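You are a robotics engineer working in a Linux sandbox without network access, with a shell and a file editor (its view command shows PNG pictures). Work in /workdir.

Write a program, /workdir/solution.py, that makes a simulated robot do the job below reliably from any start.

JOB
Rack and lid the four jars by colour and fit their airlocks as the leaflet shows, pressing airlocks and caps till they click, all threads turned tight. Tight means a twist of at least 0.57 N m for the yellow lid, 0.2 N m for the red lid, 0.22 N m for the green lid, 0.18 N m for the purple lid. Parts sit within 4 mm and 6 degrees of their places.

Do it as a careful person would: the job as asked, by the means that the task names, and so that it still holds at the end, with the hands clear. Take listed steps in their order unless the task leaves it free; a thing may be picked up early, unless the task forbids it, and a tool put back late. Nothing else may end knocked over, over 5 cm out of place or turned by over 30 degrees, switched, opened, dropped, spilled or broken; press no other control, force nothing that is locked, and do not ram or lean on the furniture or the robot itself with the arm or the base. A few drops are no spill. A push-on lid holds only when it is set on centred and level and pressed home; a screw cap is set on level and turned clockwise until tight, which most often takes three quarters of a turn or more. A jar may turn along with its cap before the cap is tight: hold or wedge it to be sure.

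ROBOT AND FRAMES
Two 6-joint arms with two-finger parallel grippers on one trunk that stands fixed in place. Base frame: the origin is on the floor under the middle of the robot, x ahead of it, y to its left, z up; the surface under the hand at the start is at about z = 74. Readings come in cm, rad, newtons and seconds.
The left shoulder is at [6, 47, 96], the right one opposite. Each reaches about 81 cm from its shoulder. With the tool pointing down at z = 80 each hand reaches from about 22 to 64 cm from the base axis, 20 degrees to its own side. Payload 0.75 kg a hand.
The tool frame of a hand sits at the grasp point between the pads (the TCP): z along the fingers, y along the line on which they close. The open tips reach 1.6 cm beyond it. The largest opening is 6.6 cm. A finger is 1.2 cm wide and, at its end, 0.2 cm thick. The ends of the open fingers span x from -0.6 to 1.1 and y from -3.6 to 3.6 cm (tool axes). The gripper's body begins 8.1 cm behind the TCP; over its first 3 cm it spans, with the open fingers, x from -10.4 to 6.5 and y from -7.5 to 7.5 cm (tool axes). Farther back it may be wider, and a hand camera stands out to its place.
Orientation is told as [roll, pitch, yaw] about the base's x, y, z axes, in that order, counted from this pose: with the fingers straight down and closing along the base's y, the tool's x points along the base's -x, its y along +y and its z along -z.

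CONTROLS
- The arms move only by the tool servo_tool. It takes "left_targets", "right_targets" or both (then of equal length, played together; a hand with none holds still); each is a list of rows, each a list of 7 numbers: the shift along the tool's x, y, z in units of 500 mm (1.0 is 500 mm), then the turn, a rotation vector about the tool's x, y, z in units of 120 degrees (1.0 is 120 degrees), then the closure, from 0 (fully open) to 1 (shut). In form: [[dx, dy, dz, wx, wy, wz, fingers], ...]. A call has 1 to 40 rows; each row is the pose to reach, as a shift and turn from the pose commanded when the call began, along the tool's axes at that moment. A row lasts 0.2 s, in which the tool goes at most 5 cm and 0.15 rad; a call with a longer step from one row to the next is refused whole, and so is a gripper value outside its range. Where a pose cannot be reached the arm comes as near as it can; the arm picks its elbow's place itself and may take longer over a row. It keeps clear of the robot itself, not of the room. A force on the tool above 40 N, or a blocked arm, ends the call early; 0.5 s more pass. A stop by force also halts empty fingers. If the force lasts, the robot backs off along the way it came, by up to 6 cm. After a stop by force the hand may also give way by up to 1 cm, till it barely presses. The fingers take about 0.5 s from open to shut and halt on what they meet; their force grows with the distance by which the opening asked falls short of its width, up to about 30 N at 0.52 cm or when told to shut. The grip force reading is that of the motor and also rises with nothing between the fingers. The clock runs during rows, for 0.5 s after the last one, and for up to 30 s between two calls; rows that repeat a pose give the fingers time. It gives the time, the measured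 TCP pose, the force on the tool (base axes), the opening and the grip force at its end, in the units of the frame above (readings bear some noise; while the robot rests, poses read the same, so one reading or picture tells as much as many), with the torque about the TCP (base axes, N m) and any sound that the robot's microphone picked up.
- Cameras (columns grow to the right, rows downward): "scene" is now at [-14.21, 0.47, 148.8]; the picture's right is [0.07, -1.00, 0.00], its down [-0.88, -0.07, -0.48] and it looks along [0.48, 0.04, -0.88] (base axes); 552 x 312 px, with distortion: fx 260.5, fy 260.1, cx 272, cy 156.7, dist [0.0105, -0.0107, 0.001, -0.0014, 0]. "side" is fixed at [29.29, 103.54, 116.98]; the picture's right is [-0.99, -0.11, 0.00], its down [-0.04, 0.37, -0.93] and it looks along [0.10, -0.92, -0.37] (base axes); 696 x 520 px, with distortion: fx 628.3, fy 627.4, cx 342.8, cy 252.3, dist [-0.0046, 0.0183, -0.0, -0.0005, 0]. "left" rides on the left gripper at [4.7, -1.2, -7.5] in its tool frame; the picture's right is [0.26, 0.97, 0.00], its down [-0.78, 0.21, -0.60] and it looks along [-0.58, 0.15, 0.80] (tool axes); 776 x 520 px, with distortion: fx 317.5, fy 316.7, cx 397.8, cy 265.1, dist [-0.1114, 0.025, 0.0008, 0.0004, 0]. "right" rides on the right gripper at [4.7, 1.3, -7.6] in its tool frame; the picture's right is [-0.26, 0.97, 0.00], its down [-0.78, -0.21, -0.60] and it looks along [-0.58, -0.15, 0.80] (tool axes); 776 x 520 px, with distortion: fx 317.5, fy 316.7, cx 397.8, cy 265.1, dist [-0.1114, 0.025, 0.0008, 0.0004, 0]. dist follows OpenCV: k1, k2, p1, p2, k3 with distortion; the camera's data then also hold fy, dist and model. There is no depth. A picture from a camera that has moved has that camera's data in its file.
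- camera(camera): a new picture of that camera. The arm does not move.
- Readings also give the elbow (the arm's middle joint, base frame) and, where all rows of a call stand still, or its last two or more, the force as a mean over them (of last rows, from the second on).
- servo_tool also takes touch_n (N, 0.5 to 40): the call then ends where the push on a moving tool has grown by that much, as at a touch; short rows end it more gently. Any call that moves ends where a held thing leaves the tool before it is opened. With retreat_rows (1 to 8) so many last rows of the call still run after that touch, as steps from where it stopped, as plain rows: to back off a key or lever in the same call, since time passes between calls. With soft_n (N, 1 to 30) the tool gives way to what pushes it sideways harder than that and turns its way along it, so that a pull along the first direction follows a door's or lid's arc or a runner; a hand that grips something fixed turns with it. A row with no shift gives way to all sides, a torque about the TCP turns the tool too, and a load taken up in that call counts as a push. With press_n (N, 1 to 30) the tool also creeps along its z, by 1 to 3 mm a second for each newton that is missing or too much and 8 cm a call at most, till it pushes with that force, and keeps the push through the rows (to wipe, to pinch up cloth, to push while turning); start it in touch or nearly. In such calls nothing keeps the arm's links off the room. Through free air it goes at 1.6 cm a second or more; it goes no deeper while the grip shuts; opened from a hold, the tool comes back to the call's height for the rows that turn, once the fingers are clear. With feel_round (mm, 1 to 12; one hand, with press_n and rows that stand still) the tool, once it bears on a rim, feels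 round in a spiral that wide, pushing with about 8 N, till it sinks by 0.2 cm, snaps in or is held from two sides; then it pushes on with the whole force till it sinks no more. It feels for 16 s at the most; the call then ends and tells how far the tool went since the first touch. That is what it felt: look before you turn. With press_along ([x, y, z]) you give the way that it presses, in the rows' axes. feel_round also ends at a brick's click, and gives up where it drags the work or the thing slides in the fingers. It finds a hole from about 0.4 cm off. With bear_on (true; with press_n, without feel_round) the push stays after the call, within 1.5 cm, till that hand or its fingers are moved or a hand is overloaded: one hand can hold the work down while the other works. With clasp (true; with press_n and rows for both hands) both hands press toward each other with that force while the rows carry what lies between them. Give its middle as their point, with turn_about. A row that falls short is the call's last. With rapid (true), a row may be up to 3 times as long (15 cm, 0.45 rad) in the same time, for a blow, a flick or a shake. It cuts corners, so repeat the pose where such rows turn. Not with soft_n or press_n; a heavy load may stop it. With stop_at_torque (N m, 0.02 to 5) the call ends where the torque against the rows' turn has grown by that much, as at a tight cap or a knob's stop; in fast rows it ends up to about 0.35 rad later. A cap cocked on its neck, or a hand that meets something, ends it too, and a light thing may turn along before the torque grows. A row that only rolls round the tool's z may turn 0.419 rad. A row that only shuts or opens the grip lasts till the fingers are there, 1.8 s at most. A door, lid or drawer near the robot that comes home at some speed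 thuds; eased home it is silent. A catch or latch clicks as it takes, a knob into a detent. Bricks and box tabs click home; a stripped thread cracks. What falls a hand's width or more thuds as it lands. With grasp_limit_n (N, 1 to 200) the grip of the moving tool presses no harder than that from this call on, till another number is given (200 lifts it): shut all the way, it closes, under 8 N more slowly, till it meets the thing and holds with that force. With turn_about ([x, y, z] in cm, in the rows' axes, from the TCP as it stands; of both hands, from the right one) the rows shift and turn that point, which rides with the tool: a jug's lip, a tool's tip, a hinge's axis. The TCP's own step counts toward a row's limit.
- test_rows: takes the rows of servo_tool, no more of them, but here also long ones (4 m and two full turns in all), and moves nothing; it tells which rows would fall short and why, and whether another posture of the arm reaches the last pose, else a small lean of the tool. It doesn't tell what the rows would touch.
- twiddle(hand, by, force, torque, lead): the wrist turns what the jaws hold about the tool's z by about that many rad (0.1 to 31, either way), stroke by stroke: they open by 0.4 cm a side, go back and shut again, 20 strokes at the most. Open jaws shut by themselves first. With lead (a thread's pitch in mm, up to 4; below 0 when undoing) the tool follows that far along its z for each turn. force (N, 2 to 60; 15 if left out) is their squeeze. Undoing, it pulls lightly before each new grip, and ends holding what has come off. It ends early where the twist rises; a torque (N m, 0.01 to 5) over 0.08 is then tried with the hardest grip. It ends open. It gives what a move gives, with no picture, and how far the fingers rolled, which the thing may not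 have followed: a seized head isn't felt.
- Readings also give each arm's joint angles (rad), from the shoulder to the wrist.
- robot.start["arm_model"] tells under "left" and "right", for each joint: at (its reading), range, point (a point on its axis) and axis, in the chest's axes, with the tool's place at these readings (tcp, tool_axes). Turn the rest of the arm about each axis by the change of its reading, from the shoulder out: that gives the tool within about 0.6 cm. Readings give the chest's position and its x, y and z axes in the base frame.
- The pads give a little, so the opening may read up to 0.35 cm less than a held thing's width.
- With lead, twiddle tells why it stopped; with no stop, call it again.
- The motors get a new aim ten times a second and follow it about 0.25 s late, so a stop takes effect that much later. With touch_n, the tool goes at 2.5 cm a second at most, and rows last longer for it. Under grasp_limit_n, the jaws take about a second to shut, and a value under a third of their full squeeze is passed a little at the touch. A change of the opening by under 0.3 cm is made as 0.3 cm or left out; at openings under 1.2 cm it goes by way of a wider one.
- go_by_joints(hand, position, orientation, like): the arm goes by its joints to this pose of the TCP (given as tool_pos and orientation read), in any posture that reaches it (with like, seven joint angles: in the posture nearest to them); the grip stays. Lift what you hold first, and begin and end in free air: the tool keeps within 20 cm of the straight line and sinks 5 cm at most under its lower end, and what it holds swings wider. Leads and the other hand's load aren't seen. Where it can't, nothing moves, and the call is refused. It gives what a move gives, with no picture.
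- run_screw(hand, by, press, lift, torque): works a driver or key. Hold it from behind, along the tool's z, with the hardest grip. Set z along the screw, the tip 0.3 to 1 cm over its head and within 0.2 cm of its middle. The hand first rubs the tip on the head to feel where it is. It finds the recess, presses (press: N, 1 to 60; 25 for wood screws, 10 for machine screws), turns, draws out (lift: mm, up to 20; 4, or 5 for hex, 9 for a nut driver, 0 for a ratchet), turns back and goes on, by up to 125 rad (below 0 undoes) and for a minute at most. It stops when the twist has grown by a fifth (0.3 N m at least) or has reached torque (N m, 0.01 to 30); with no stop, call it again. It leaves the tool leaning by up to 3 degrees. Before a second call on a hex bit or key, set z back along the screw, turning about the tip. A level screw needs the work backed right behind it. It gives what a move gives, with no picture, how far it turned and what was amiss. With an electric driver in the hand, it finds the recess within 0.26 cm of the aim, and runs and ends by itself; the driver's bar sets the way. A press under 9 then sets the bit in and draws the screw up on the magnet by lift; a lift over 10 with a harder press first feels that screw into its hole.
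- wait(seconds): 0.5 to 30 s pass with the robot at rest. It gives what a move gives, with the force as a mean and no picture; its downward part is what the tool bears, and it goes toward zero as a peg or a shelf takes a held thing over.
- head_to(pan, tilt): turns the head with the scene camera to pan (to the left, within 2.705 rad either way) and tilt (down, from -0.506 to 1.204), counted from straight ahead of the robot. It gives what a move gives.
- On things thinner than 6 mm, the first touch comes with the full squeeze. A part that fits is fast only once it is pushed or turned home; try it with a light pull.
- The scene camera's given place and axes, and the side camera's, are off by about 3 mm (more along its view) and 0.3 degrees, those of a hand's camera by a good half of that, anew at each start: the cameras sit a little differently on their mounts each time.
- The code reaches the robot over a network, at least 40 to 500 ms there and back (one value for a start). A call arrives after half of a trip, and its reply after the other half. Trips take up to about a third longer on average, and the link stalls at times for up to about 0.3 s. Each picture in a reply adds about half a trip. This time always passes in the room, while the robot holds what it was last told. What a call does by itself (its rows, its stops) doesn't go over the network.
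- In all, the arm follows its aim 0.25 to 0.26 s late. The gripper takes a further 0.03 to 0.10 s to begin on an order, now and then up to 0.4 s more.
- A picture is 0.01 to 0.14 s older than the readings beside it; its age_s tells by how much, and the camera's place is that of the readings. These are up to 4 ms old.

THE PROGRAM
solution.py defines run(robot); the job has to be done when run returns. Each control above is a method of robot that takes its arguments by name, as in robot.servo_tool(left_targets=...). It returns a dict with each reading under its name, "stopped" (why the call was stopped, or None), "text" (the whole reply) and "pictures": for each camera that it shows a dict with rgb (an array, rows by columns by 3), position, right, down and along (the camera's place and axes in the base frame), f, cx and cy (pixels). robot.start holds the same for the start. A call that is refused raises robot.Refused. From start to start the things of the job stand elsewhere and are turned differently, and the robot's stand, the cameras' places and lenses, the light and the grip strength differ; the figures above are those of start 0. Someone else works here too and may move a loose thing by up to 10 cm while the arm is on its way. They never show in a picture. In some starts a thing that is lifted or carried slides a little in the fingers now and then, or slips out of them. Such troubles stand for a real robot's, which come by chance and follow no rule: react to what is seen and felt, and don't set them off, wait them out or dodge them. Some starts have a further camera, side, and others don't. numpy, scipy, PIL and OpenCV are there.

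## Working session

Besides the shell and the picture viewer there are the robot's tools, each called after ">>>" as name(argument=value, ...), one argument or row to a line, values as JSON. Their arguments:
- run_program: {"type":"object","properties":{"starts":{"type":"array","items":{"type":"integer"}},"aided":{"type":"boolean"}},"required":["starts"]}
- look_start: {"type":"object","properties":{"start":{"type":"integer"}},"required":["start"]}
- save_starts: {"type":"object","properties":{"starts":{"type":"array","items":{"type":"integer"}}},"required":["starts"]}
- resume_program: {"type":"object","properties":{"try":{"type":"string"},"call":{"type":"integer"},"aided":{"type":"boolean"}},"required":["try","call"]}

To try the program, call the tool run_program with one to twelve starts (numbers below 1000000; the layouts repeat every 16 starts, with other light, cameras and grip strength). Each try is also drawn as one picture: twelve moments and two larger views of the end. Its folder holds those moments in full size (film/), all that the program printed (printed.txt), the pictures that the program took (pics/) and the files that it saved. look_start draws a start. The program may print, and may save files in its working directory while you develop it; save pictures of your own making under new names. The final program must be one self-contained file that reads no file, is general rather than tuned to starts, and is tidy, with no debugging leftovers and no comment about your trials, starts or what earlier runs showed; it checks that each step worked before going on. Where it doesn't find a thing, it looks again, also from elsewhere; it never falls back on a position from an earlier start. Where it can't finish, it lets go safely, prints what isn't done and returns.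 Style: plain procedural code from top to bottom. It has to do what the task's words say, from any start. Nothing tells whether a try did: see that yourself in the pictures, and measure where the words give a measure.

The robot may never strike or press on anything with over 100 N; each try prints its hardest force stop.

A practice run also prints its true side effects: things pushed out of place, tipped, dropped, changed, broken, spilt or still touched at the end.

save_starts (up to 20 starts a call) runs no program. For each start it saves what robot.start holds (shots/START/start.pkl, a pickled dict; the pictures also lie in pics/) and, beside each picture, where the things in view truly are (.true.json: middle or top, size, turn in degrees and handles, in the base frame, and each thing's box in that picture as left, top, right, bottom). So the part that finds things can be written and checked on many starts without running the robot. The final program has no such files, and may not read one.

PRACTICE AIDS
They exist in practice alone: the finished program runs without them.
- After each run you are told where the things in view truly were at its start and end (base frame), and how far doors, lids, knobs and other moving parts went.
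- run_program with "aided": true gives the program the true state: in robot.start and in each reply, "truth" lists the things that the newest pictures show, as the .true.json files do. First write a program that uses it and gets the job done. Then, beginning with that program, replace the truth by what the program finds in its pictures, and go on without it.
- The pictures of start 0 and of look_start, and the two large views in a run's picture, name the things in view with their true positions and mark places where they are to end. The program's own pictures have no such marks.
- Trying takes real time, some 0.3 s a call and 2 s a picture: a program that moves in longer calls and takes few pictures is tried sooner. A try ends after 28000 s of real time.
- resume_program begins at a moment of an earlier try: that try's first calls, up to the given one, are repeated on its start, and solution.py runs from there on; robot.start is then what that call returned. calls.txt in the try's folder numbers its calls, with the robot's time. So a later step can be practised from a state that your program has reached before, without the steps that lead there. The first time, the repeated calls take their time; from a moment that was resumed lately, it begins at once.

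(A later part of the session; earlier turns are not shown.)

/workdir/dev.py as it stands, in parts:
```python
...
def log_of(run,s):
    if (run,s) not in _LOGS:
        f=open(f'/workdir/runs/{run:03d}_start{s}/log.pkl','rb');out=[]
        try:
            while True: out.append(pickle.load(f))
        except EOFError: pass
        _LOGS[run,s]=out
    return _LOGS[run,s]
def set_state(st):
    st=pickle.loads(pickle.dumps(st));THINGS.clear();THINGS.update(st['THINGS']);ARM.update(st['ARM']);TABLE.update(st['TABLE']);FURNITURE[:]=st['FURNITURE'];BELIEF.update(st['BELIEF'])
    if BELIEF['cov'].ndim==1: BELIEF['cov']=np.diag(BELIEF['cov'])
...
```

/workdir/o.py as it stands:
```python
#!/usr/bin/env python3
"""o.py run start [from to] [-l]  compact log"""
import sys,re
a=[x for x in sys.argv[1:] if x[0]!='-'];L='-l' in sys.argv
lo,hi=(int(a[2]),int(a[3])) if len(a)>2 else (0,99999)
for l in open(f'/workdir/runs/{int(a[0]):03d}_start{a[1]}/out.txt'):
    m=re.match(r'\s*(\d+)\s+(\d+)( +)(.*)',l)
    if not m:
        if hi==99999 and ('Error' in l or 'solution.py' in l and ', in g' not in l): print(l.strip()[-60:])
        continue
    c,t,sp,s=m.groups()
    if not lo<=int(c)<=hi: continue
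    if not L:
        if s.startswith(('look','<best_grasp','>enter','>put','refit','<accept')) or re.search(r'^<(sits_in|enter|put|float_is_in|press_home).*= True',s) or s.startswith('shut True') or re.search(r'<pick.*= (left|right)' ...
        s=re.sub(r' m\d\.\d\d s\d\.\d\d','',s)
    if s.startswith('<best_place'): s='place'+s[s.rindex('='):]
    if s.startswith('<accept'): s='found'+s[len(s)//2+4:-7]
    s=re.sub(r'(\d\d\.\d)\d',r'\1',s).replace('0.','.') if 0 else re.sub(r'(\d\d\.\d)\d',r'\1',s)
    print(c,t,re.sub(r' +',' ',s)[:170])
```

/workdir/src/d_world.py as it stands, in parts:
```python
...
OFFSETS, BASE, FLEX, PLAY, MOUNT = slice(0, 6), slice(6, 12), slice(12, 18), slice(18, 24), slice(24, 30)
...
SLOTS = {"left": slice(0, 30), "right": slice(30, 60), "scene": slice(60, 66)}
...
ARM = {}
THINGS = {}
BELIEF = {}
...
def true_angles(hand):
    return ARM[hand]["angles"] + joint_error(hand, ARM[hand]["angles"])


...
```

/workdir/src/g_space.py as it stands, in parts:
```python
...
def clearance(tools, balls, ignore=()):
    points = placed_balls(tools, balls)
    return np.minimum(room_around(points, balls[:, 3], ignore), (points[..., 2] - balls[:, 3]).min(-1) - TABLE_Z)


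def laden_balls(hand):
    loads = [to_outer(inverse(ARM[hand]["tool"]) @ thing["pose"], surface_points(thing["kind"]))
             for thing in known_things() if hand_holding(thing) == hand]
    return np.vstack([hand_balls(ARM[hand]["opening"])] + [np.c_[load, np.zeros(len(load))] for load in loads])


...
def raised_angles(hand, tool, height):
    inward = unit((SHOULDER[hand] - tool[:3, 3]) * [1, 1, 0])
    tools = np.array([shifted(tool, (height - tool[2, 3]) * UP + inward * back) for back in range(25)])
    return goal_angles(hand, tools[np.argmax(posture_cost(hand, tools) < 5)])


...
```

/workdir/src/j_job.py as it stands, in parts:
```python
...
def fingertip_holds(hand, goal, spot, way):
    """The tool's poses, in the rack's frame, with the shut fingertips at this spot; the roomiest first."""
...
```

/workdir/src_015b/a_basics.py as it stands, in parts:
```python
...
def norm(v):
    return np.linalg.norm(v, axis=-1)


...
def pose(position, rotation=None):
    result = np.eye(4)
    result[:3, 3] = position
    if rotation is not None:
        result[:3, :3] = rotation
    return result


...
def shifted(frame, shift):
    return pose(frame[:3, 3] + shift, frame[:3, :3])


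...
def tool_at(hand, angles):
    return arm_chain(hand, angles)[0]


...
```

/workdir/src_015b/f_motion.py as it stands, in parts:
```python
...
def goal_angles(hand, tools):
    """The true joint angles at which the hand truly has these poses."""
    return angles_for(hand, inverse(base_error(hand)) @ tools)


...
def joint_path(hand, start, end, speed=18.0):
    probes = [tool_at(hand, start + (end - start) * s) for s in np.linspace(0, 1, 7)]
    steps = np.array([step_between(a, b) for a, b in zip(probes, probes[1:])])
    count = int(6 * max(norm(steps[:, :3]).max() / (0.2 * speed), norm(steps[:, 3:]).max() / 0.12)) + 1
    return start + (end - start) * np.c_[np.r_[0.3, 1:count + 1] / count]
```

>>> run_program(
  starts=[112,114,116,117,119,121,124,125,127,113,120,118],
  aided=true,
)

```text
start 112: the program ran to its end; ended at 1516 s after 874 calls; force stops 0; side effects: none; picture: runs/016_start112/film.png
truly, at the start (base frame, cm): jar rack middle [41.4, 13.1, 75.8], turned -85.0 degrees; yellow banded jar middle [48.4, 37.2, 80.5], turned -90.0 degrees; blue float middle [42.7, -20.2, 76.7], turned 79.0 degrees; red banded jar middle [49.5, 55.4, 80.5], turned -96.0 degrees; blue float middle [37.7, -18.7, 76.7], turned -25.0 degrees; green banded jar middle [39.6, 52.8, 80.5], turned -90.0 degrees; blue float middle [27.3, -10.5, 76.7], turned 173.0 degrees; purple banded jar middle [48.4, 45.0, 80.5], turned -90.0 degrees; blue float middle [42.5, -29.2, 76.7], turned -116.0 degrees; yellow lid middle [30.8, 45.0, 75.9], turned -90.0 degrees; clear airlock middle [48.1, -12.3, 79.8], turned -90.0 degrees; white dust cap middle [34.1, -12.3, 75.6], turned -90.0 degrees; red lid middle [39.6, 37.2, 75.9], turned -90.0 degrees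; clear airlock middle [61.0, -22.1, 75.6], turned 172.0 degrees; white dust cap middle [29.6, -18.1, 75.6], turned -90.0 degrees; green lid middle [30.8, 37.2, 75.9], turned -90.0 degrees
truly, at the end (base frame, cm): jar rack middle [40.8, 13.2, 75.8], turned -85.0 degrees; yellow banded jar middle [40.0, 26.7, 80.5], turned -154.0 degrees; blue float middle [42.1, 8.9, 90.2], turned 169.0 degrees; red banded jar middle [40.9, 17.7, 80.5], turned -147.0 degrees; blue float middle [41.0, 17.6, 90.2], turned -109.0 degrees; green banded jar middle [41.9, 8.8, 80.5], turned 146.0 degrees; blue float middle [39.7, 26.7, 90.2], turned -139.0 degrees; purple banded jar middle [42.5, -0.4, 80.5], turned -88.0 degrees; blue float middle [42.4, -0.6, 90.2], turned -141.0 degrees; yellow lid middle [40.0, 26.7, 85.7], turned -38.0 degrees; clear airlock middle [40.0, 26.7, 88.7], turned -89.0 degrees; white dust cap middle [40.9, 17.7, 92.9], turned -24.0 degrees; red lid middle [40.9, 17.7, 85.7], turned -172.0 degrees; clear airlock middle [42.5, -0.4, 88.7], turned 120.0 degrees; white dust cap middle [40.0, 26.7, 92.9], turned -72.0 degrees; green lid middle [41.9, 8.8, 85.7], turned -159.0 degrees

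start 114: the program ran to its end; ended at 1505 s after 902 calls; force stops 0; side effects: none; picture: runs/016_start114/film.png
truly, at the start (base frame, cm): jar rack middle [50.4, 6.6, 75.8], turned -96.0 degrees; yellow banded jar middle [57.9, 33.9, 80.5], turned -87.0 degrees; blue float middle [53.2, -22.6, 76.7], turned -91.0 degrees; red banded jar middle [62.5, 56.0, 79.5], turned 50.0 degrees; blue float middle [46.3, -21.9, 76.7], turned 114.0 degrees; green banded jar middle [48.1, 48.9, 80.5], turned -87.0 degrees; blue float middle [38.8, -28.6, 76.7], turned 44.0 degrees; purple banded jar middle [59.9, 44.1, 80.5], turned -26.0 degrees; blue float middle [56.4, -39.0, 75.7], turned 124.0 degrees; yellow lid middle [39.0, 42.9, 75.9], turned 20.0 degrees; clear airlock middle [58.1, -17.3, 79.8], turned -90.0 degrees; white dust cap middle [44.1, -17.3, 75.6], turned -90.0 degrees; red lid middle [49.1, 33.3, 75.9], turned -87.0 degrees; clear airlock middle [62.3, -23.5, 76.6], turned 176.0 degrees; white dust cap middle [39.6, -23.1, 75.6], turned -90.0 degrees; green lid middle [40.3, 32.8, 75.9], turned -87.0 degrees
truly, at the end (base frame, cm): jar rack middle [49.8, 6.6, 75.8], turned -97.0 degrees; yellow banded jar middle [51.8, 20.0, 80.5], turned -102.0 degrees; blue float middle [52.0, 20.2, 90.2], turned -24.0 degrees; red banded jar middle [50.9, 11.1, 80.5], turned 13.0 degrees; blue float middle [49.6, 2.1, 90.2], turned 63.0 degrees; green banded jar middle [49.7, 2.2, 80.5], turned 124.0 degrees; blue float middle [48.6, -7.1, 90.2], turned 125.0 degrees; purple banded jar middle [48.7, -6.9, 80.5], turned -106.0 degrees; blue float middle [51.0, 10.9, 90.2], turned 129.0 degrees; yellow lid middle [51.8, 20.0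, 85.7], turned 11.0 degrees; clear airlock middle [51.8, 20.0, 88.7], turned 7.0 degrees; white dust cap middle [49.7, 2.2, 92.9], turned -23.0 degrees; red lid middle [50.9, 11.1, 85.7], turned 120.0 degrees; clear airlock middle [48.7, -6.9, 88.7], turned -158.0 degrees; white dust cap middle [48.7, -6.9, 92.9], turned -5.0 degrees; green lid middle [49.7, 2.2, 85.7], turned 179.0 degrees

start 116: the program ran to its end; ended at 1585 s after 813 calls; force stops 0; side effects: none; picture: runs/016_start116/film.png
truly, at the start (base frame, cm): jar rack middle [48.0, 3.2, 75.8], turned -85.0 degrees; yellow banded jar middle [52.8, 27.4, 80.5], turned -90.0 degrees; blue float middle [45.1, -22.3, 76.7], turned -90.0 degrees; red banded jar middle [60.2, 44.3, 79.7], turned 80.0 degrees; blue float middle [47.8, -29.8, 76.7], turned -169.0 degrees; green banded jar middle [44.0, 43.0, 80.5], turned -90.0 degrees; blue float middle [40.9, -27.8, 76.7], turned -24.0 degrees; purple banded jar middle [52.8, 35.2, 80.5], turned -90.0 degrees; blue float middle [48.0, -39.1, 76.7], turned 178.0 degrees; yellow lid middle [35.2, 35.2, 75.9], turned -90.0 degrees; clear airlock middle [53.1, -22.3, 79.8], turned -90.0 degrees; white dust cap middle [39.1, -22.3, 75.6], turned -90.0 degrees; red lid middle [43.3, 33.4, 75.9], turned 93.0 degrees; clear airlock middle [66.2, -29.8, 75.6], turned 179.0 degrees; white dust cap middle [34.6, -28.1, 75.6], turned -90.0 degrees; green lid middle [35.2, 27.4, 75.9], turned -90.0 degrees
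truly, at the end (base frame, cm): jar rack middle [47.6, 2.9, 75.8], turned -86.0 degrees; yellow banded jar middle [47.1, 16.3, 80.5], turned -99.0 degrees; blue float middle [48.4, -1.8, 90.2], turned -114.0 degrees; red banded jar middle [47.9, 7.4, 80.5], turned -3.0 degrees; blue float middle [47.0, 16.1, 90.2], turned -55.0 degrees; green banded jar middle [48.6, -1.6, 80.5], turned -133.0 degrees; blue float middle [49.4, -10.4, 90.2], turned -47.0 degrees; purple banded jar middle [49.4, -10.6, 80.5], turned -65.0 degrees; blue float middle [47.8, 7.4, 90.2], turned 160.0 degrees; yellow lid middle [47.1, 16.3, 85.7], turned -150.0 degrees; clear airlock middle [47.1, 16.3, 88.7], turned 6.0 degrees; white dust cap middle [47.9, 7.4, 92.9], turned -130.0 degrees; red lid middle [47.9, 7.4, 85.7], turned -61.0 degrees; clear airlock middle [49.4, -10.6, 88.7], turned -8.0 degrees; white dust cap middle [48.6, -1.6, 92.9], turned 53.0 degrees; green lid middle [48.6, -1.6, 85.7], turned -44.0 degrees

start 117: the program ran to its end; ended at 1653 s after 892 calls; force stops 0; side effects: none; picture: runs/016_start117/film.png
truly, at the start (base frame, cm): jar rack middle [48.1, 17.1, 75.8], turned -89.0 degrees; yellow banded jar middle [53.4, 42.2, 80.5], turned -90.0 degrees; blue float middle [48.7, -19.1, 76.7], turned 38.0 degrees; red banded jar middle [61.3, 62.4, 79.5], turned -82.0 degrees; blue float middle [47.0, -5.6, 76.7], turned 136.0 degrees; green banded jar middle [41.7, 70.5, 76.7], turned 179.0 degrees; blue float middle [40.3, -13.8, 76.7], turned -130.0 degrees; purple banded jar middle [53.7, 52.0, 80.5], turned 22.0 degrees; blue float middle [45.1, -24.7, 76.7], turned -90.0 degrees; yellow lid middle [32.5, 50.6,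 75.9], turned 165.0 degrees; clear airlock middle [53.1, -7.3, 79.8], turned -90.0 degrees; white dust cap middle [39.1, -7.3, 75.6], turned -90.0 degrees; red lid middle [43.5, 43.2, 75.9], turned -8.0 degrees; clear airlock middle [53.1, -13.1, 79.8], turned -90.0 degrees; white dust cap middle [32.5, -13.1, 75.6], turned -61.0 degrees; green lid middle [35.8, 42.2, 75.9], turned -90.0 degrees
truly, at the end (base frame, cm): jar rack middle [47.5, 17.4, 75.8], turned -89.0 degrees; yellow banded jar middle [47.8, 30.9, 80.5], turned -176.0 degrees; blue float middle [48.2, 12.8, 90.2], turned 113.0 degrees; red banded jar middle [47.9, 21.9, 80.5], turned 169.0 degrees; blue float middle [47.6, 31.0, 90.2], turned 149.0 degrees; green banded jar middle [48.2, 12.9, 80.5], turned -94.0 degrees; blue float middle [47.8, 22.0, 90.2], turned -173.0 degrees; purple banded jar middle [48.1, 3.8, 80.5], turned -96.0 degrees; blue float middle [48.3, 3.7, 90.2], turned -117.0 degrees; yellow lid middle [47.8, 30.9, 85.7], turned 74.0 degrees; clear airlock middle [47.8, 30.9, 88.7], turned -93.0 degrees; white dust cap middle [47.9, 21.9, 92.9], turned -166.0 degrees; red lid middle [47.9, 21.9, 85.7], turned -20.0 degrees; clear airlock middle [47.9, 21.9, 88.7], turned -47.0 degrees; white dust cap middle [47.8, 30.9, 92.9], turned -78.0 degrees; green lid middle [48.2, 12.9, 85.7], turned -74.0 degrees

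start 119: the program ran to its end; ended at 1581 s after 900 calls; force stops 0; side effects: none; picture: runs/016_start119/film.png
truly, at the start (base frame, cm): jar rack middle [48.7, 2.8, 75.8], turned -91.0 degrees; yellow banded jar middle [53.4, 27.2, 80.5], turned -90.0 degrees; blue float middle [45.1, -22.3, 76.7], turned -90.0 degrees; red banded jar middle [66.8, 40.7, 76.8], turned 89.0 degrees; blue float middle [59.3, -31.3, 75.1], turned -90.0 degrees; green banded jar middle [44.6, 42.8, 80.5], turned -90.0 degrees; blue float middle [44.8, -28.4, 76.7], turned -8.0 degrees; purple banded jar middle [53.4, 35.0, 80.5], turned -90.0 degrees; blue float middle [39.4, -42.5, 76.7], turned -44.0 degrees; yellow lid middle [35.8, 35.0, 75.9], turned -90.0 degrees; clear airlock middle [53.1, -22.3, 79.8], turned -90.0 degrees; white dust cap middle [37.2, -23.5, 75.6], turned -61.0 degrees; red lid middle [44.6, 27.2, 75.9], turned -90.0 degrees; clear airlock middle [53.1, -28.1, 79.8], turned -90.0 degrees; white dust cap middle [32.3, -30.7, 75.6], turned 61.0 degrees; green lid middle [35.8, 27.2, 75.9], turned -90.0 degrees
truly, at the end (base frame, cm): jar rack middle [48.4, 1.6, 75.8], turned -91.0 degrees; yellow banded jar middle [49.1, 15.2, 80.5], turned -116.0 degrees; blue float middle [49.0, 6.0, 90.2], turned 45.0 degrees; red banded jar middle [49.0, 6.2, 80.5], turned 169.0 degrees; blue float middle [48.7, -12.0, 90.2], turned -23.0 degrees; green banded jar middle [48.7, -3.0, 80.5], turned -133.0 degrees; blue float middle [49.0, 15.3, 90.2], turned -65.0 degrees; purple banded jar middle [48.7, -12.0, 80.5], turned -71.0 degrees; blue float middle [48.7, -3.3, 90.2], turned 80.0 degrees; yellow lid middle [49.1, 15.2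, 85.7], turned 2.0 degrees; clear airlock middle [49.1, 15.2, 88.7], turned -1.0 degrees; white dust cap middle [49.0, 6.2, 92.9], turned -108.0 degrees; red lid middle [49.0, 6.2, 85.7], turned -120.0 degrees; clear airlock middle [48.7, -3.0, 88.7], turned -14.0 degrees; white dust cap middle [48.7, -3.0, 92.9], turned 165.0 degrees; green lid middle [48.7, -3.0, 85.7], turned -57.0 degrees

start 121: the program ran to its end; ended at 1469 s after 823 calls; force stops 0; side effects: none; picture: runs/016_start121/film.png
truly, at the start (base frame, cm): jar rack middle [40.0, 7.1, 75.8], turned -94.0 degrees; yellow banded jar middle [48.4, 32.2, 80.5], turned -90.0 degrees; blue float middle [40.7, -18.4, 76.7], turned 46.0 degrees; red banded jar middle [56.5, 47.0, 79.5], turned -173.0 degrees; blue float middle [40.2, -24.0, 76.7], turned 9.0 degrees; green banded jar middle [39.9, 42.0, 80.5], turned -1.0 degrees; blue float middle [40.1, -28.9, 76.7], turned -90.0 degrees; purple banded jar middle [48.4, 40.0, 80.5], turned -90.0 degrees; blue float middle [54.0, -26.6, 75.7], turned 1.0 degrees; yellow lid middle [30.8, 40.0, 75.9], turned -90.0 degrees; clear airlock middle [48.1, -17.3, 79.8], turned -90.0 degrees; white dust cap middle [34.1, -17.3, 75.6], turned -90.0 degrees; red lid middle [37.5, 32.1, 75.9], turned -87.0 degrees; clear airlock middle [48.1, -23.1, 79.8], turned -90.0 degrees; white dust cap middle [27.3, -27.2, 75.6], turned -154.0 degrees; green lid middle [30.8, 32.2, 75.9], turned -90.0 degrees
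truly, at the end (base frame, cm): jar rack middle [39.5, 7.5, 75.8], turned -95.0 degrees; yellow banded jar middle [41.2, 21.0, 80.5], turned -105.0 degrees; blue float middle [39.6, 2.7, 90.2], turned -5.0 degrees; red banded jar middle [40.5, 11.9, 80.5], turned 137.0 degrees; blue float middle [41.2, 20.8, 90.2], turned 68.0 degrees; green banded jar middle [39.7, 2.9, 80.5], turned -7.0 degrees; blue float middle [39.1, -5.8, 90.2], turned 8.0 degrees; purple banded jar middle [39.0, -6.0, 80.5], turned 172.0 degrees; blue float middle [40.3, 11.9, 90.2], turned -35.0 degrees; yellow lid middle [41.2, 21.0, 85.7], turned -48.0 degrees; clear airlock middle [41.2, 21.0, 88.7], turned -60.0 degrees; white dust cap middle [40.5, 11.9, 92.9], turned -138.0 degrees; red lid middle [40.5, 11.9, 85.7], turned -86.0 degrees; clear airlock middle [40.5, 11.9, 88.7], turned -111.0 degrees; white dust cap middle [39.7, 2.9, 92.9], turned 109.0 degrees; green lid middle [39.7, 2.9, 85.7], turned -102.0 degrees

start 124: the program ran to its end; ended at 2605 s after 1740 calls; force stops 1, the hardest at 40 N; side effects: lock cap3 is still touched; picture: runs/016_start124/film.png
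truly, at the start (base frame, cm): jar rack middle [44.7, 1.3, 75.8], turned -93.0 degrees; yellow banded jar middle [53.4, 27.2, 80.5], turned -90.0 degrees; blue float middle [40.2, -27.4, 76.7], turned 115.0 degrees; red banded jar middle [55.3, 43.3, 80.5], turned -22.0 degrees; blue float middle [59.9, -31.0, 75.1], turned 96.0 degrees; green banded jar middle [41.8, 55.1, 76.8], turned 2.0 degrees; blue float middle [44.2, -32.2, 76.7], turned 66.0 degrees; purple banded jar middle [53.4, 35.0, 80.5], turned -90.0 degrees; blue float middle [30.5, -34.4, 75.7], turned -141.0 degrees; yellow lid middle [35.8, 35.0, 75.9], turned -90.0 degrees; clear airlock middle [53.1, -22.3, 79.8], turned -90.0 degrees; white dust cap middle [39.1, -22.3, 75.6], turned -90.0 degrees; red lid middle [43.1, 32.9, 75.9], turned 113.0 degrees; clear airlock middle [53.1, -28.1, 79.8], turned -90.0 degrees; white dust cap middle [33.0, -26.5, 75.6], turned -163.0 degrees; green lid middle [35.8, 27.2, 75.9], turned -90.0 degrees
truly, at the end (base frame, cm): jar rack middle [32.2, 1.1, 75.8], turned -89.0 degrees; yellow banded jar middle [32.6, 14.7, 80.5], turned -99.0 degrees; blue float middle [32.4, 5.6, 90.2], turned -169.0 degrees; red banded jar middle [32.6, 5.6, 80.5], turned -80.0 degrees; blue float middle [33.0, -12.5, 90.2], turned 162.0 degrees; green banded jar middle [32.8, -3.4, 80.5], turned 19.0 degrees; blue float middle [32.4, 14.5, 90.2], turned 178.0 degrees; purple banded jar middle [33.0, -12.2, 80.5], turned -105.0 degrees; blue float middle [32.7, -3.6, 90.2], turned -18.0 degrees; yellow lid middle [32.6, 14.7, 85.7], turned -87.0 degrees; clear airlock middle [32.6, 14.7, 88.7], turned -118.0 degrees; white dust cap middle [32.6, 14.7, 92.9], turned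 -135.0 degrees; red lid middle [32.6, 5.6, 85.7], turned -49.0 degrees; clear airlock middle [32.6, 5.6, 88.7], turned 7.0 degrees; white dust cap middle [32.8, -3.4, 92.9], turned -56.0 degrees; green lid middle [32.8, -3.4, 85.7], turned -30.0 degrees
ot"].camera(camera=camera)["pictures"][camera])
                     ~~~~~~~~~~~~~~~~~~~~~^^^^^^^^^^^^^^^
  File "solution.py", line 2247, in call
    assert ROBOT["reading"]["t"] < DEV.get("limit", 2600), "too long"
           ^^^^^^^^^^^^^^^^^^^^^^^^^^^^^^^^^^^^^^^^^^^^^^
AssertionError: too long

start 125: the program ran to its end; ended at 1708 s after 897 calls; force stops 1, the hardest at 40 N; side effects: none; picture: runs/016_start125/film.png
truly, at the start (base frame, cm): jar rack middle [48.6, 2.5, 75.8], turned -90.0 degrees; yellow banded jar middle [52.8, 27.3, 80.5], turned -90.0 degrees; blue float middle [41.6, -28.3, 76.7], turned 90.0 degrees; red banded jar middle [52.1, 46.3, 80.5], turned 103.0 degrees; blue float middle [32.4, -34.9, 76.7], turned 85.0 degrees; green banded jar middle [43.8, 45.9, 80.5], turned -86.0 degrees; blue float middle [45.1, -33.9, 76.7], turned -90.0 degrees; purple banded jar middle [52.8, 35.1, 80.5], turned -90.0 degrees; blue float middle [46.8, -40.8, 76.7], turned 25.0 degrees; yellow lid middle [34.1, 38.0, 75.9], turned 62.0 degrees; clear airlock middle [53.1, -22.3, 79.8], turned -90.0 degrees; white dust cap middle [39.1, -22.3, 75.6], turned -90.0 degrees; red lid middle [44.0, 29.9, 75.9], turned 140.0 degrees; clear airlock middle [53.1, -28.1, 79.8], turned -90.0 degrees; white dust cap middle [34.6, -28.1, 75.6], turned -90.0 degrees; green lid middle [33.2, 27.2, 75.9], turned 84.0 degrees
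truly, at the end (base frame, cm): jar rack middle [48.3, 0.9, 75.8], turned -90.0 degrees; yellow banded jar middle [48.8, 14.4, 80.5], turned -113.0 degrees; blue float middle [49.0, -3.8, 90.2], turned -163.0 degrees; red banded jar middle [48.8, 5.6, 80.5], turned 43.0 degrees; blue float middle [48.8, -12.6, 90.2], turned 28.0 degrees; green banded jar middle [48.9, -3.6, 80.5], turned 172.0 degrees; blue float middle [48.7, 5.3, 90.2], turned 18.0 degrees; purple banded jar middle [48.9, -12.6, 80.5], turned -69.0 degrees; blue float middle [48.8, 14.3, 90.2], turned 135.0 degrees; yellow lid middle [48.8, 14.4, 85.7], turned -146.0 degrees; clear airlock middle [48.8, 14.4, 88.7], turned -119.0 degrees; white dust cap middle [48.8, 5.6, 92.9], turned -129.0 degrees; red lid middle [48.8, 5.6, 85.7], turned -23.0 degrees; clear airlock middle [48.8, 5.6, 88.7], turned -103.0 degrees; white dust cap middle [48.9, -12.6, 92.9], turned 48.0 degrees; green lid middle [48.9, -3.6, 85.7], turned 73.0 degrees

start 127: the program ran to its end; ended at 1591 s after 951 calls; force stops 0; side effects: none; picture: runs/016_start127/film.png
truly, at the start (base frame, cm): jar rack middle [45.8, 7.4, 75.8], turned -101.0 degrees; yellow banded jar middle [53.3, 33.9, 80.5], turned -87.0 degrees; blue float middle [47.0, -18.4, 76.7], turned -58.0 degrees; red banded jar middle [59.5, 48.8, 79.5], turned 1.0 degrees; blue float middle [29.9, -18.4, 75.1], turned -88.0 degrees; green banded jar middle [43.7, 49.0, 80.5], turned -87.0 degrees; blue float middle [39.4, -24.4, 76.7], turned 92.0 degrees; purple banded jar middle [52.9, 41.7, 80.5], turned -87.0 degrees; blue float middle [55.9, -33.0, 76.7], turned 179.0 degrees; yellow lid middle [35.3, 40.7,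 75.9], turned -87.0 degrees; clear airlock middle [53.1, -17.3, 79.8], turned -90.0 degrees; white dust cap middle [41.3, -15.5, 75.6], turned 169.0 degrees; red lid middle [44.5, 33.4, 75.9], turned -87.0 degrees; clear airlock middle [53.1, -23.1, 79.8], turned -90.0 degrees; white dust cap middle [34.6, -23.1, 75.6], turned -90.0 degrees; green lid middle [35.7, 32.9, 75.9], turned -87.0 degrees
truly, at the end (base frame, cm): jar rack middle [45.4, 8.0, 75.8], turned -102.0 degrees; yellow banded jar middle [48.7, 21.1, 80.5], turned -166.0 degrees; blue float middle [48.6, 21.2, 90.2], turned 80.0 degrees; red banded jar middle [46.7, 12.4, 80.5], turned -55.0 degrees; blue float middle [43.1, -5.6, 90.2], turned -175.0 degrees; green banded jar middle [44.8, 3.4, 80.5], turned -173.0 degrees; blue float middle [46.7, 12.4, 90.2], turned 62.0 degrees; purple banded jar middle [43.0, -5.4, 80.5], turned -99.0 degrees; blue float middle [45.1, 3.4, 90.2], turned -133.0 degrees; yellow lid middle [48.7, 21.1, 85.7], turned 44.0 degrees; clear airlock middle [48.7, 21.1, 88.7], turned -58.0 degrees; white dust cap middle [44.8, 3.4, 92.9], turned -129.0 degrees; red lid middle [46.7, 12.4, 85.7], turned -112.0 degrees; clear airlock middle [46.7, 12.4, 88.7], turned -14.0 degrees; white dust cap middle [43.0, -5.4, 92.9], turned -163.0 degrees; green lid middle [44.8, 3.4, 85.7], turned -67.0 degrees

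start 113: the program ran to its end; ended at 1643 s after 985 calls; force stops 0; side effects: none; picture: runs/016_start113/film.png
truly, at the start (base frame, cm): jar rack middle [49.1, 3.3, 75.8], turned -91.0 degrees; yellow banded jar middle [53.4, 27.2, 80.5], turned -90.0 degrees; blue float middle [43.1, -28.5, 76.7], turned -56.0 degrees; red banded jar middle [52.2, 46.3, 80.5], turned 17.0 degrees; blue float middle [38.8, -26.6, 76.7], turned 90.0 degrees; green banded jar middle [43.5, 44.1, 80.5], turned -107.0 degrees; blue float middle [46.9, -35.7, 76.7], turned -72.0 degrees; purple banded jar middle [65.8, 37.5, 76.7], turned -92.0 degrees; blue float middle [42.7, -39.2, 76.7], turned -23.0 degrees; yellow lid middle [41.2, 35.5, 75.9], turned -25.0 degrees; clear airlock middle [53.1, -22.3, 79.8], turned -90.0 degrees; white dust cap middle [39.7, -20.6, 75.6], turned 127.0 degrees; red lid middle [44.6, 27.2, 75.9], turned -90.0 degrees; clear airlock middle [53.1, -28.1, 79.8], turned -90.0 degrees; white dust cap middle [31.1, -28.7, 75.4], turned -160.0 degrees; green lid middle [35.8, 27.2, 75.9], turned -90.0 degrees
truly, at the end (base frame, cm): jar rack middle [48.5, 3.0, 75.8], turned -91.0 degrees; yellow banded jar middle [49.5, 16.5, 80.5], turned 156.0 degrees; blue float middle [49.4, 16.2, 90.2], turned -105.0 degrees; red banded jar middle [49.1, 7.6, 80.5], turned -43.0 degrees; blue float middle [48.6, -10.8, 90.2], turned 42.0 degrees; green banded jar middle [49.1, -1.6, 80.5], turned -135.0 degrees; blue float middle [48.9, 7.5, 90.2], turned -76.0 degrees; purple banded jar middle [48.7, -10.6, 80.5], turned 90.0 degrees; blue float middle [48.9, -1.8, 90.2], turned 98.0 degrees; yellow lid middle [49.5, 16.5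, 85.7], turned -111.0 degrees; clear airlock middle [49.1, 7.6, 88.7], turned -90.0 degrees; white dust cap middle [49.1, -1.6, 92.9], turned 82.0 degrees; red lid middle [49.1, 7.6, 85.7], turned -177.0 degrees; clear airlock middle [49.5, 16.5, 88.7], turned -103.0 degrees; white dust cap middle [49.5, 16.5, 92.9], turned 70.0 degrees; green lid middle [49.1, -1.6, 85.7], turned -72.0 degrees

start 120: the program ran to its end; ended at 1588 s after 944 calls; force stops 0; side effects: none; picture: runs/016_start120/film.png
truly, at the start (base frame, cm): jar rack middle [49.6, 12.0, 75.8], turned -90.0 degrees; yellow banded jar middle [53.4, 37.2, 80.5], turned -90.0 degrees; blue float middle [47.6, -24.8, 76.7], turned 76.0 degrees; red banded jar middle [67.4, 52.3, 76.8], turned -89.0 degrees; blue float middle [47.1, -14.3, 76.7], turned -132.0 degrees; green banded jar middle [44.5, 48.2, 80.5], turned -89.0 degrees; blue float middle [32.5, -11.3, 76.7], turned -157.0 degrees; purple banded jar middle [53.4, 45.0, 80.5], turned -90.0 degrees; blue float middle [41.7, -31.0, 76.7], turned 153.0 degrees; yellow lid middle [35.8, 45.0, 75.9], turned -90.0 degrees; clear airlock middle [53.1, -12.3, 79.8], turned -90.0 degrees; white dust cap middle [40.9, -12.4, 75.6], turned 125.0 degrees; red lid middle [44.6, 37.2, 75.9], turned -90.0 degrees; clear airlock middle [53.1, -18.1, 79.8], turned -90.0 degrees; white dust cap middle [34.6, -18.1, 75.6], turned -90.0 degrees; green lid middle [35.8, 37.2, 75.9], turned -90.0 degrees
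truly, at the end (base frame, cm): jar rack middle [49.0, 12.2, 75.8], turned -90.0 degrees; yellow banded jar middle [49.5, 25.9, 80.5], turned -156.0 degrees; blue float middle [49.3, -1.4, 90.2], turned 162.0 degrees; red banded jar middle [49.7, 16.9, 80.5], turned -156.0 degrees; blue float middle [49.7, 7.5, 90.2], turned -150.0 degrees; green banded jar middle [49.6, 7.8, 80.5], turned -179.0 degrees; blue float middle [49.5, 25.9, 90.2], turned 160.0 degrees; purple banded jar middle [49.5, -1.2, 80.5], turned -135.0 degrees; blue float middle [49.9, 16.7, 90.2], turned 105.0 degrees; yellow lid middle [49.5, 25.9, 85.7], turned -173.0 degrees; clear airlock middle [49.7, 16.9, 88.7], turned -108.0 degrees; white dust cap middle [49.5, -1.2, 92.9], turned 76.0 degrees; red lid middle [49.7, 16.9, 85.7], turned 28.0 degrees; clear airlock middle [49.5, 25.9, 88.7], turned -47.0 degrees; white dust cap middle [49.5, 25.9, 92.9], turned -121.0 degrees; green lid middle [49.6, 7.8, 85.7], turned 1.0 degrees

start 118: the program ran to its end; ended at 1496 s after 918 calls; force stops 0; side effects: none; picture: runs/016_start118/film.png
truly, at the start (base frame, cm): jar rack middle [45.9, -2.5, 75.8], turned -89.0 degrees; yellow banded jar middle [53.4, 22.2, 80.5], turned -90.0 degrees; blue float middle [45.7, -26.0, 76.7], turned 67.0 degrees; red banded jar middle [52.8, 40.6, 80.5], turned 173.0 degrees; blue float middle [29.7, -36.4, 75.1], turned -91.0 degrees; green banded jar middle [44.6, 37.8, 80.5], turned -90.0 degrees; blue float middle [36.6, -34.0, 76.7], turned 176.0 degrees; purple banded jar middle [53.4, 30.0, 80.5], turned -90.0 degrees; blue float middle [45.5, -41.5, 76.7], turned -60.0 degrees; yellow lid middle [32.5, 30.5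, 75.9], turned -53.0 degrees; clear airlock middle [53.1, -27.3, 79.8], turned -90.0 degrees; white dust cap middle [39.1, -27.3, 75.6], turned -90.0 degrees; red lid middle [44.6, 22.2, 75.9], turned -90.0 degrees; clear airlock middle [53.1, -33.1, 79.8], turned -90.0 degrees; white dust cap middle [31.8, -29.7, 75.6], turned 7.0 degrees; green lid middle [35.8, 22.2, 75.9], turned -90.0 degrees
truly, at the end (base frame, cm): jar rack middle [32.2, -1.8, 75.8], turned -90.0 degrees; yellow banded jar middle [32.8, 11.7, 80.5], turned -128.0 degrees; blue float middle [32.6, 11.5, 90.2], turned 37.0 degrees; red banded jar middle [32.9, 2.8, 80.5], turned -137.0 degrees; blue float middle [32.7, -15.2, 90.2], turned 61.0 degrees; green banded jar middle [32.8, -6.2, 80.5], turned -86.0 degrees; blue float middle [32.6, -6.3, 90.2], turned 147.0 degrees; purple banded jar middle [32.8, -15.1, 80.5], turned -106.0 degrees; blue float middle [32.6, 2.7, 90.2], turned -74.0 degrees; yellow lid middle [32.8, 11.7, 85.7], turned 83.0 degrees; clear airlock middle [32.8, 11.7, 88.7], turned -1.0 degrees; white dust cap middle [32.8, -6.2, 92.9], turned -133.0 degrees; red lid middle [32.9, 2.8, 85.7], turned -10.0 degrees; clear airlock middle [32.9, 2.8, 88.7], turned -88.0 degrees; white dust cap middle [32.8, -15.1, 92.9], turned 99.0 degrees; green lid middle [32.8, -6.2, 85.7], turned -132.0 degrees
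```

```bash
cd /workdir && ./an.py 16 | cut -c1-900; ./o.py 16 118 895 99999 -l | head -24 | cut -c1-140
```

```text
== 112: 74:lose greenjar; 74:reach_round greenjar; 77:nopick; 286:tw5 0.83-0.86; 339:tw5 0.7-0.8; 394:tw8 0.61-0.72; 449:tw5 0.4-0.45; 536:via airlock4; 580:via airlock2; 729:reach_round cap2; 732:nopick; 818:via cap1; 1516s END [None, None, None, None]
== 113: 25:lose purplejar; 106:lose yellowjar; 106:reach_round yellowjar; 109:nopick; 150:reach_round purplejar; 153:nopick; 164:via purplejar; 183:reach_round purplejar; 186:nopick; 197:via purplejar; 210:lose purplejar; 264:enter purplelid 26c; 399:tw11 0.8-0.89; 454:tw4 0.44-0.45; 516:tw8 0.42-0.77; 577:tw10 0.73-0.95; 603:reach_round airlock1; 606:nopick; 688:travel ; 688:nopick; 688:travel ; 688:nopick; 703:via airlock3; 927:via cap3; 961:travel ; 1643s END [None, None, None, None]
== 114: 14:lose float3; 162:enter purplelid 17c; 287:tw7 0.92-0.96; 343:tw8 0.67-0.68; 401:tw11 0.46-0.48; 461:tw8 0.44-0.47; 548:reach_round airlock4; 551:nopick; 562:via airlock4; 606:reach_round airlock2; 609:nopick; 616:reach_round airlock2; 619:nopick; 630:via airlock2; 696:lose float3; 831:enter cap1 17c; 880:travel ; 1505s END [None, None, None, None]
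== 116: 282:tw8 0.82-0.86; 340:tw11 0.5-0.58; 398:tw6 0.45-0.45; 455:tw8 0.48-0.57; 789:travel ; 1585s END [None, None, None, None]
== 117: 89:enter redjar 36c; 161:via greenjar; 325:tw6 0.88-0.95; 378:tw6 0.43-0.44; 436:tw9 0.6-0.81; 493:tw7 0.5-0.65; 736:enter float3 20c; 760:travel ; 760:nopick; 788:travel ; 788:nopick; 873:travel ; 1653s END [None, None, None, None]
== 118: 12:lose float3; 68:enter purplejar 20c; 119:lose redjar; 119:reach_round redjar; 122:nopick; 169:enter yellowjar 20c; 204:enter purplelid 17c; 235:enter greenlid 17c; 342:tw10 0.78-0.87; 403:tw11 0.52-0.56; 469:tw10 0.72-0.8; 528:tw7 0.39-0.41; 745:via float3; 767:enter float3 19c; 801:enter cap4 17c; 907:travel ; 1496s END [None, None, None, None]
== 119: 58:lose redjar; 141:via redjar; 202:enter purplelid 17c; 326:tw5 0.89-0.9; 384:tw8 0.47-0.53; 445:tw8 0.45-0.48; 503:tw7 0.38-0.45; 723:via float4; 769:enter cap4 17c; 847:lose cap1; 1581s END [None, None, None, None]
== 120: 25:lose redjar; 55:lose purplejar; 110:enter yellowjar 19c; 141:via redjar; 181:enter redjar 29c; 226:enter purplelid 17c; 354:tw9 0.95-0.97; 409:tw6 0.45-0.45; 467:tw9 0.59-0.75; 526:tw7 0.77-0.8; 607:enter airlock1 20c; 679:via airlock3; 1588s END [None, None, None, None]
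== 121: 275:tw7 0.81-0.84; 333:tw8 0.68-0.81; 393:tw8 0.6-0.72; 451:tw4 0.42-0.43; 546:lose float4; 1469s END [None, None, None, None]
== 124: 12:lose float2; 98:lose yellowjar; 98:reach_round yellowjar; 101:nopick; 118:!!!! stopped in row 5 (left hand): the hel; 118:follow ; 118:travel ; 118:lose yellowjar; 135:reach_round greenjar; 138:nopick; 148:via greenjar; 192:via yellowjar; 359:tw12 0.78-0.88; 422:tw12 0.43-0.52; 481:tw6 0.48-0.53; 540:tw9 0.51-0.53; 649:shut ; 652:nopick; 656:reach_round airlock4; 659:nopick; 704:enter float3 20c; 784:via float4; 804:enter float4 72c FAIL; 876:via float4; 923:enter cap4 63c FAIL; 986:via cap4; 995:lose cap4; 995:nograsp cap4; 1005:via cap2; 1013:nograsp cap4; 1021:reach_round cap2; 1024:nopick; 1024:nograsp cap4; 1031:reach_round cap2; ...2605s END [None, None, None, 'cap']
== 125: 12:lose float3; 287:tw7 0.84-0.9; 343:tw8 0.46-0.49; 406:tw10 0.52-0.6; 459:tw7 0.63-0.82; 544:via airlock1; 591:via airlock4; 642:enter float4 20c; 754:enter cap2 35c; 791:follow ; 1708s END [None, None, None, None]
== 127: 14:lose float3; 140:enter yellowjar 19c; 291:tw6 0.79-0.87; 352:tw11 0.46-0.52; 412:tw9 0.8-0.87; 471:tw7 0.44-0.57; 587:enter airlock2 29c; 631:via airlock4; 675:via float1; 686:travel ; 686:nopick; 769:via float4; 812:via cap2; 822:travel ; 822:nopick; 1591s END [None, None, None, None]
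896 1452 look r cap 2(32.7,-15.5,93.2) t0 m0.80 s0.68 err(-0.09,0.07,-0.05) T1 rack m0.88 in(0.33,-0.08,1.47)
896 1452 <enter = True
898 1454 !! None ['heard: snap'] [[0.5, -0.2, 1.1], [-1.6, -5.3, 19.9]]
899 1458 <press_home right cap 2(32.8,-15.8,92.8) t1 m0.80 s0.68 err(-0.08,-0.13,-0.07) T0 @airlock 3(32.7,-15.6,92.9) t0 = True
902 1461 look r cap 2(32.7,-15.7,92.9) t1 m0.95 s1.00 err(-0.18,-0.00,-0.00) T0 rack m0.95
902 1461 <sits_in cap 2(32.7,-15.7,92.9) t1 m0.95 s1.00 err(-0.18,-0.00,-0.00) T0 @airlock 3(32.7,-15.6,92.9) t0 0.93 = True
902 1461 >slide_rack (45.8,-3.18,75.8) 1
906 1472 look l rack m0.75
907 1474 <travel right (24.7,-18.4,81.7) = False
907 1474 <travel right (24.5,-18.3,81.7) = False
907 1474 <travel right (24.5,-18.5,81.7) = False
907 1474 <travel right (24.4,-18.2,81.8) = False
907 1474 <travel right (24.3,-19.2,81.6) = False
907 1474 <travel right (23.9,-18.9,81.7) = False
907 1474 <travel right (24.4,-18.2,81.7) = False
907 1474 <travel right (24.4,-18.1,81.7) = False
907 1474 >slide_rack (45.8,-3.18,75.8) 1
910 1477 look l rack m0.72
911 1478 <travel right (24.7,-18.4,81.7) = False
911 1478 <travel right (24.5,-18.3,81.7) = False
911 1478 <travel right (24.5,-18.5,81.7) = False
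911 1478 <travel right (24.4,-18.2,81.8) = False
911 1478 <travel right (24.3,-19.2,81.6) = False
911 1478 <travel right (23.9,-19.0,81.7) = False
```

```bash
cd /workdir && python3 - <<'E'
exec(open("/workdir/dev.py").read())
L=log_of(16,118);r=[r for r in L if r[1]=='checkpoint' and r[0]==907][0];set_state(r[3])
hand='right';print(ARM[hand]['tool'][:3,3],ARM[hand]['opening'],true_angles(hand))
goal0=shifted(THINGS['rack']['pose'],[13.6,-1,0])
for hold in fingertip_holds(hand,goal0,[16,-5.5,.8],1)[:3]:
    goal=THINGS['rack']['pose']@pose([0,-1,4])@hold
    tool, balls = ARM[hand]["tool"], laden_balls(hand)
    start, end = true_angles(hand), goal_angles(hand, goal)
    ends = np.array([tool, goal]);print('goal',goal[:3,3],goal[:3,2],end,clearance(ends,balls))
    heights = max(tool[2, 3], goal[2, 3]) + np.array([0, 3, 6, 10, 14, 19])
    routes = [[start, end]]+[[start, raised_angles(hand, tool, z), raised_angles(hand, goal, z), end] for z in heights]
    for stops in routes[:3]:
        path = np.vstack([joint_path(hand, a, b, 18) for a, b in zip(stops, stops[1:])])
        tools = np.array([tool_at(hand, angles) for angles in path])
        wanted = (clearance(ends,balls) - 0.3 + 0.25 * norm(tools[:, None, :3, 3] - ends[:, :3, 3])).min(1)
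        m=clearance(tools, balls) - np.minimum(wanted, 2.0);i=m.argmin();print(' ',m[i],clearance(tools, balls)[i],tools[i,:3,3])
print(BELIEF['errors'][SLOTS[hand]][BASE])
E
./o.py 16 124 760 1030 | cut -c1-160
```

```text
[ 31.48 -17.11 100.9 ] 0.72 [ 0.88 -0.09  1.9  -0.05  0.94  0.1 ]
goal [ 24.74 -18.44  81.72] [ 0.26  0.   -0.97] [ 1.12  0.24  2.19 -0.41  0.63 -1.71] [2.5 1.3]
  -2.6677213526687265 -0.6677213526687262 [ 30.65 -16.1   93.97]
  -1.9286389824719867 -0.05904310828754156 [ 26.05 -17.23  84.73]
  -2.030456434059629 -0.15972873911541563 [ 26.14 -17.11  84.64]
goal [ 24.57 -18.34  81.72] [ 0.25 -0.04 -0.97] [ 1.13  0.26  2.16 -0.4   0.7  -1.53] [2.5  1.41]
  -2.4951818803976944 -0.49518188039769434 [ 30.69 -16.03  94.64]
  -1.9859934580090166 -0.005643968088894891 [ 25.84 -17.12  84.73]
  -2.0962035257436513 -0.11479932203304921 [ 25.93 -17.    84.65]
goal [ 24.57 -18.55  81.72] [ 0.25  0.04 -0.97] [ 1.11  0.22  2.23 -0.39  0.57 -1.89] [2.5  1.62]
  -2.5954925752535356 -0.5954925752535355 [ 30.78 -16.13  94.28]
  -1.6825389505122734 0.3174610494877266 [ 25.92 -17.33  84.71]
  -1.7710212807363028 0.22897871926369717 [ 26.01 -17.22  84.63]
[-0.68 -0.61  0.02 -0.    0.   -0.  ]
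774 1259 >fit_one float
774 1259 >bring float 4(60.2,-30.6,75.3) t91 err(0.09,-0.03,0.22) T90 @airlock 4(32.9,-12.2,93.7) t0 
784 1274 place= 19.4 @None(44.5,-49.5,75.1) t90 (44.5,-48.3,76.4)
792 1287 >fit_one float
792 1287 >bring float 4(44.7,-49.5,75.1) t91 err(0.15,-0.07,0.00) T90 @airlock 4(32.9,-12.2,93.7) t0 
801 1300 place= 2.51 @airlock 4(32.9,-12.2,93.7) t0 (32.8,-13.4,95.7)
876 1387 <enter = False
876 1387 place= 13.1 @None(46.0,-6.00,75.7) t0 (46.1,-7.37,77.7)
884 1398 >fit_one float
884 1398 >bring float 4(45.7,-6.69,75.7) t1 err(-0.09,0.07,-0.04) T0 @airlock 4(33.0,-12.0,93.7) t0 
894 1412 place= 0.05 @airlock 4(33.0,-12.0,93.7) t0 (32.9,-12.0,95.5)
908 1430 >fit_one cap
908 1430 >bring cap 4(36.6,-43.2,75.4) t25 @airlock 3(32.8,14.7,92.9) t0 
918 1446 place= 3.81 @airlock 3(32.8,14.7,92.9) t0 (32.4,14.4,94.1)
921 1454 place= 9.86 @airlock 3(32.8,14.7,92.9) t0 (32.7,13.9,94.0)
986 1540 <enter = False
986 1540 place= 41.2 @None(44.5,-49.5,75.9) t90 (45.4,-50.6,77.0)
995 1557 <lose cap 4(44.4,-49.6,76.1) t90 = None
995 1557 >fit_one cap
995 1557 >bring cap 2(39.1,-22.1,75.6) t0 err(0.04,-0.06,0.04) T0 @airlock 3(32.7,14.8,92.9) t0 
1005 1574 place= 17.0 @None(46.0,0.00,74.6) t0 (45.9,-0.60,75.9)
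1013 1584 >fit_one cap
1013 1584 >bring cap 2(45.9,-0.01,74.6) t1 err(-0.05,-0.02,0.02) T0 @airlock 3(32.8,14.8,92.8) t0 
1021 1602 <reach_round left cap 2(45.8,-0.13,74.7) t0 err(-0.10,-0.08,0.05) T0 grasp left g0 sl25 c1.5 o5.8 = False
1024 1605 <pick cap 2(45.8,-0.14,74.7) t0 err(-0.09,-0.06,0.04) T0 = None
1024 1605 >fit_one cap
1024 1605 >bring cap 2(45.8,-0.14,74.7) t0 err(-0.09,-0.06,0.04) T0 @airlock 3(32.7,14.7,92.8) t0 
```

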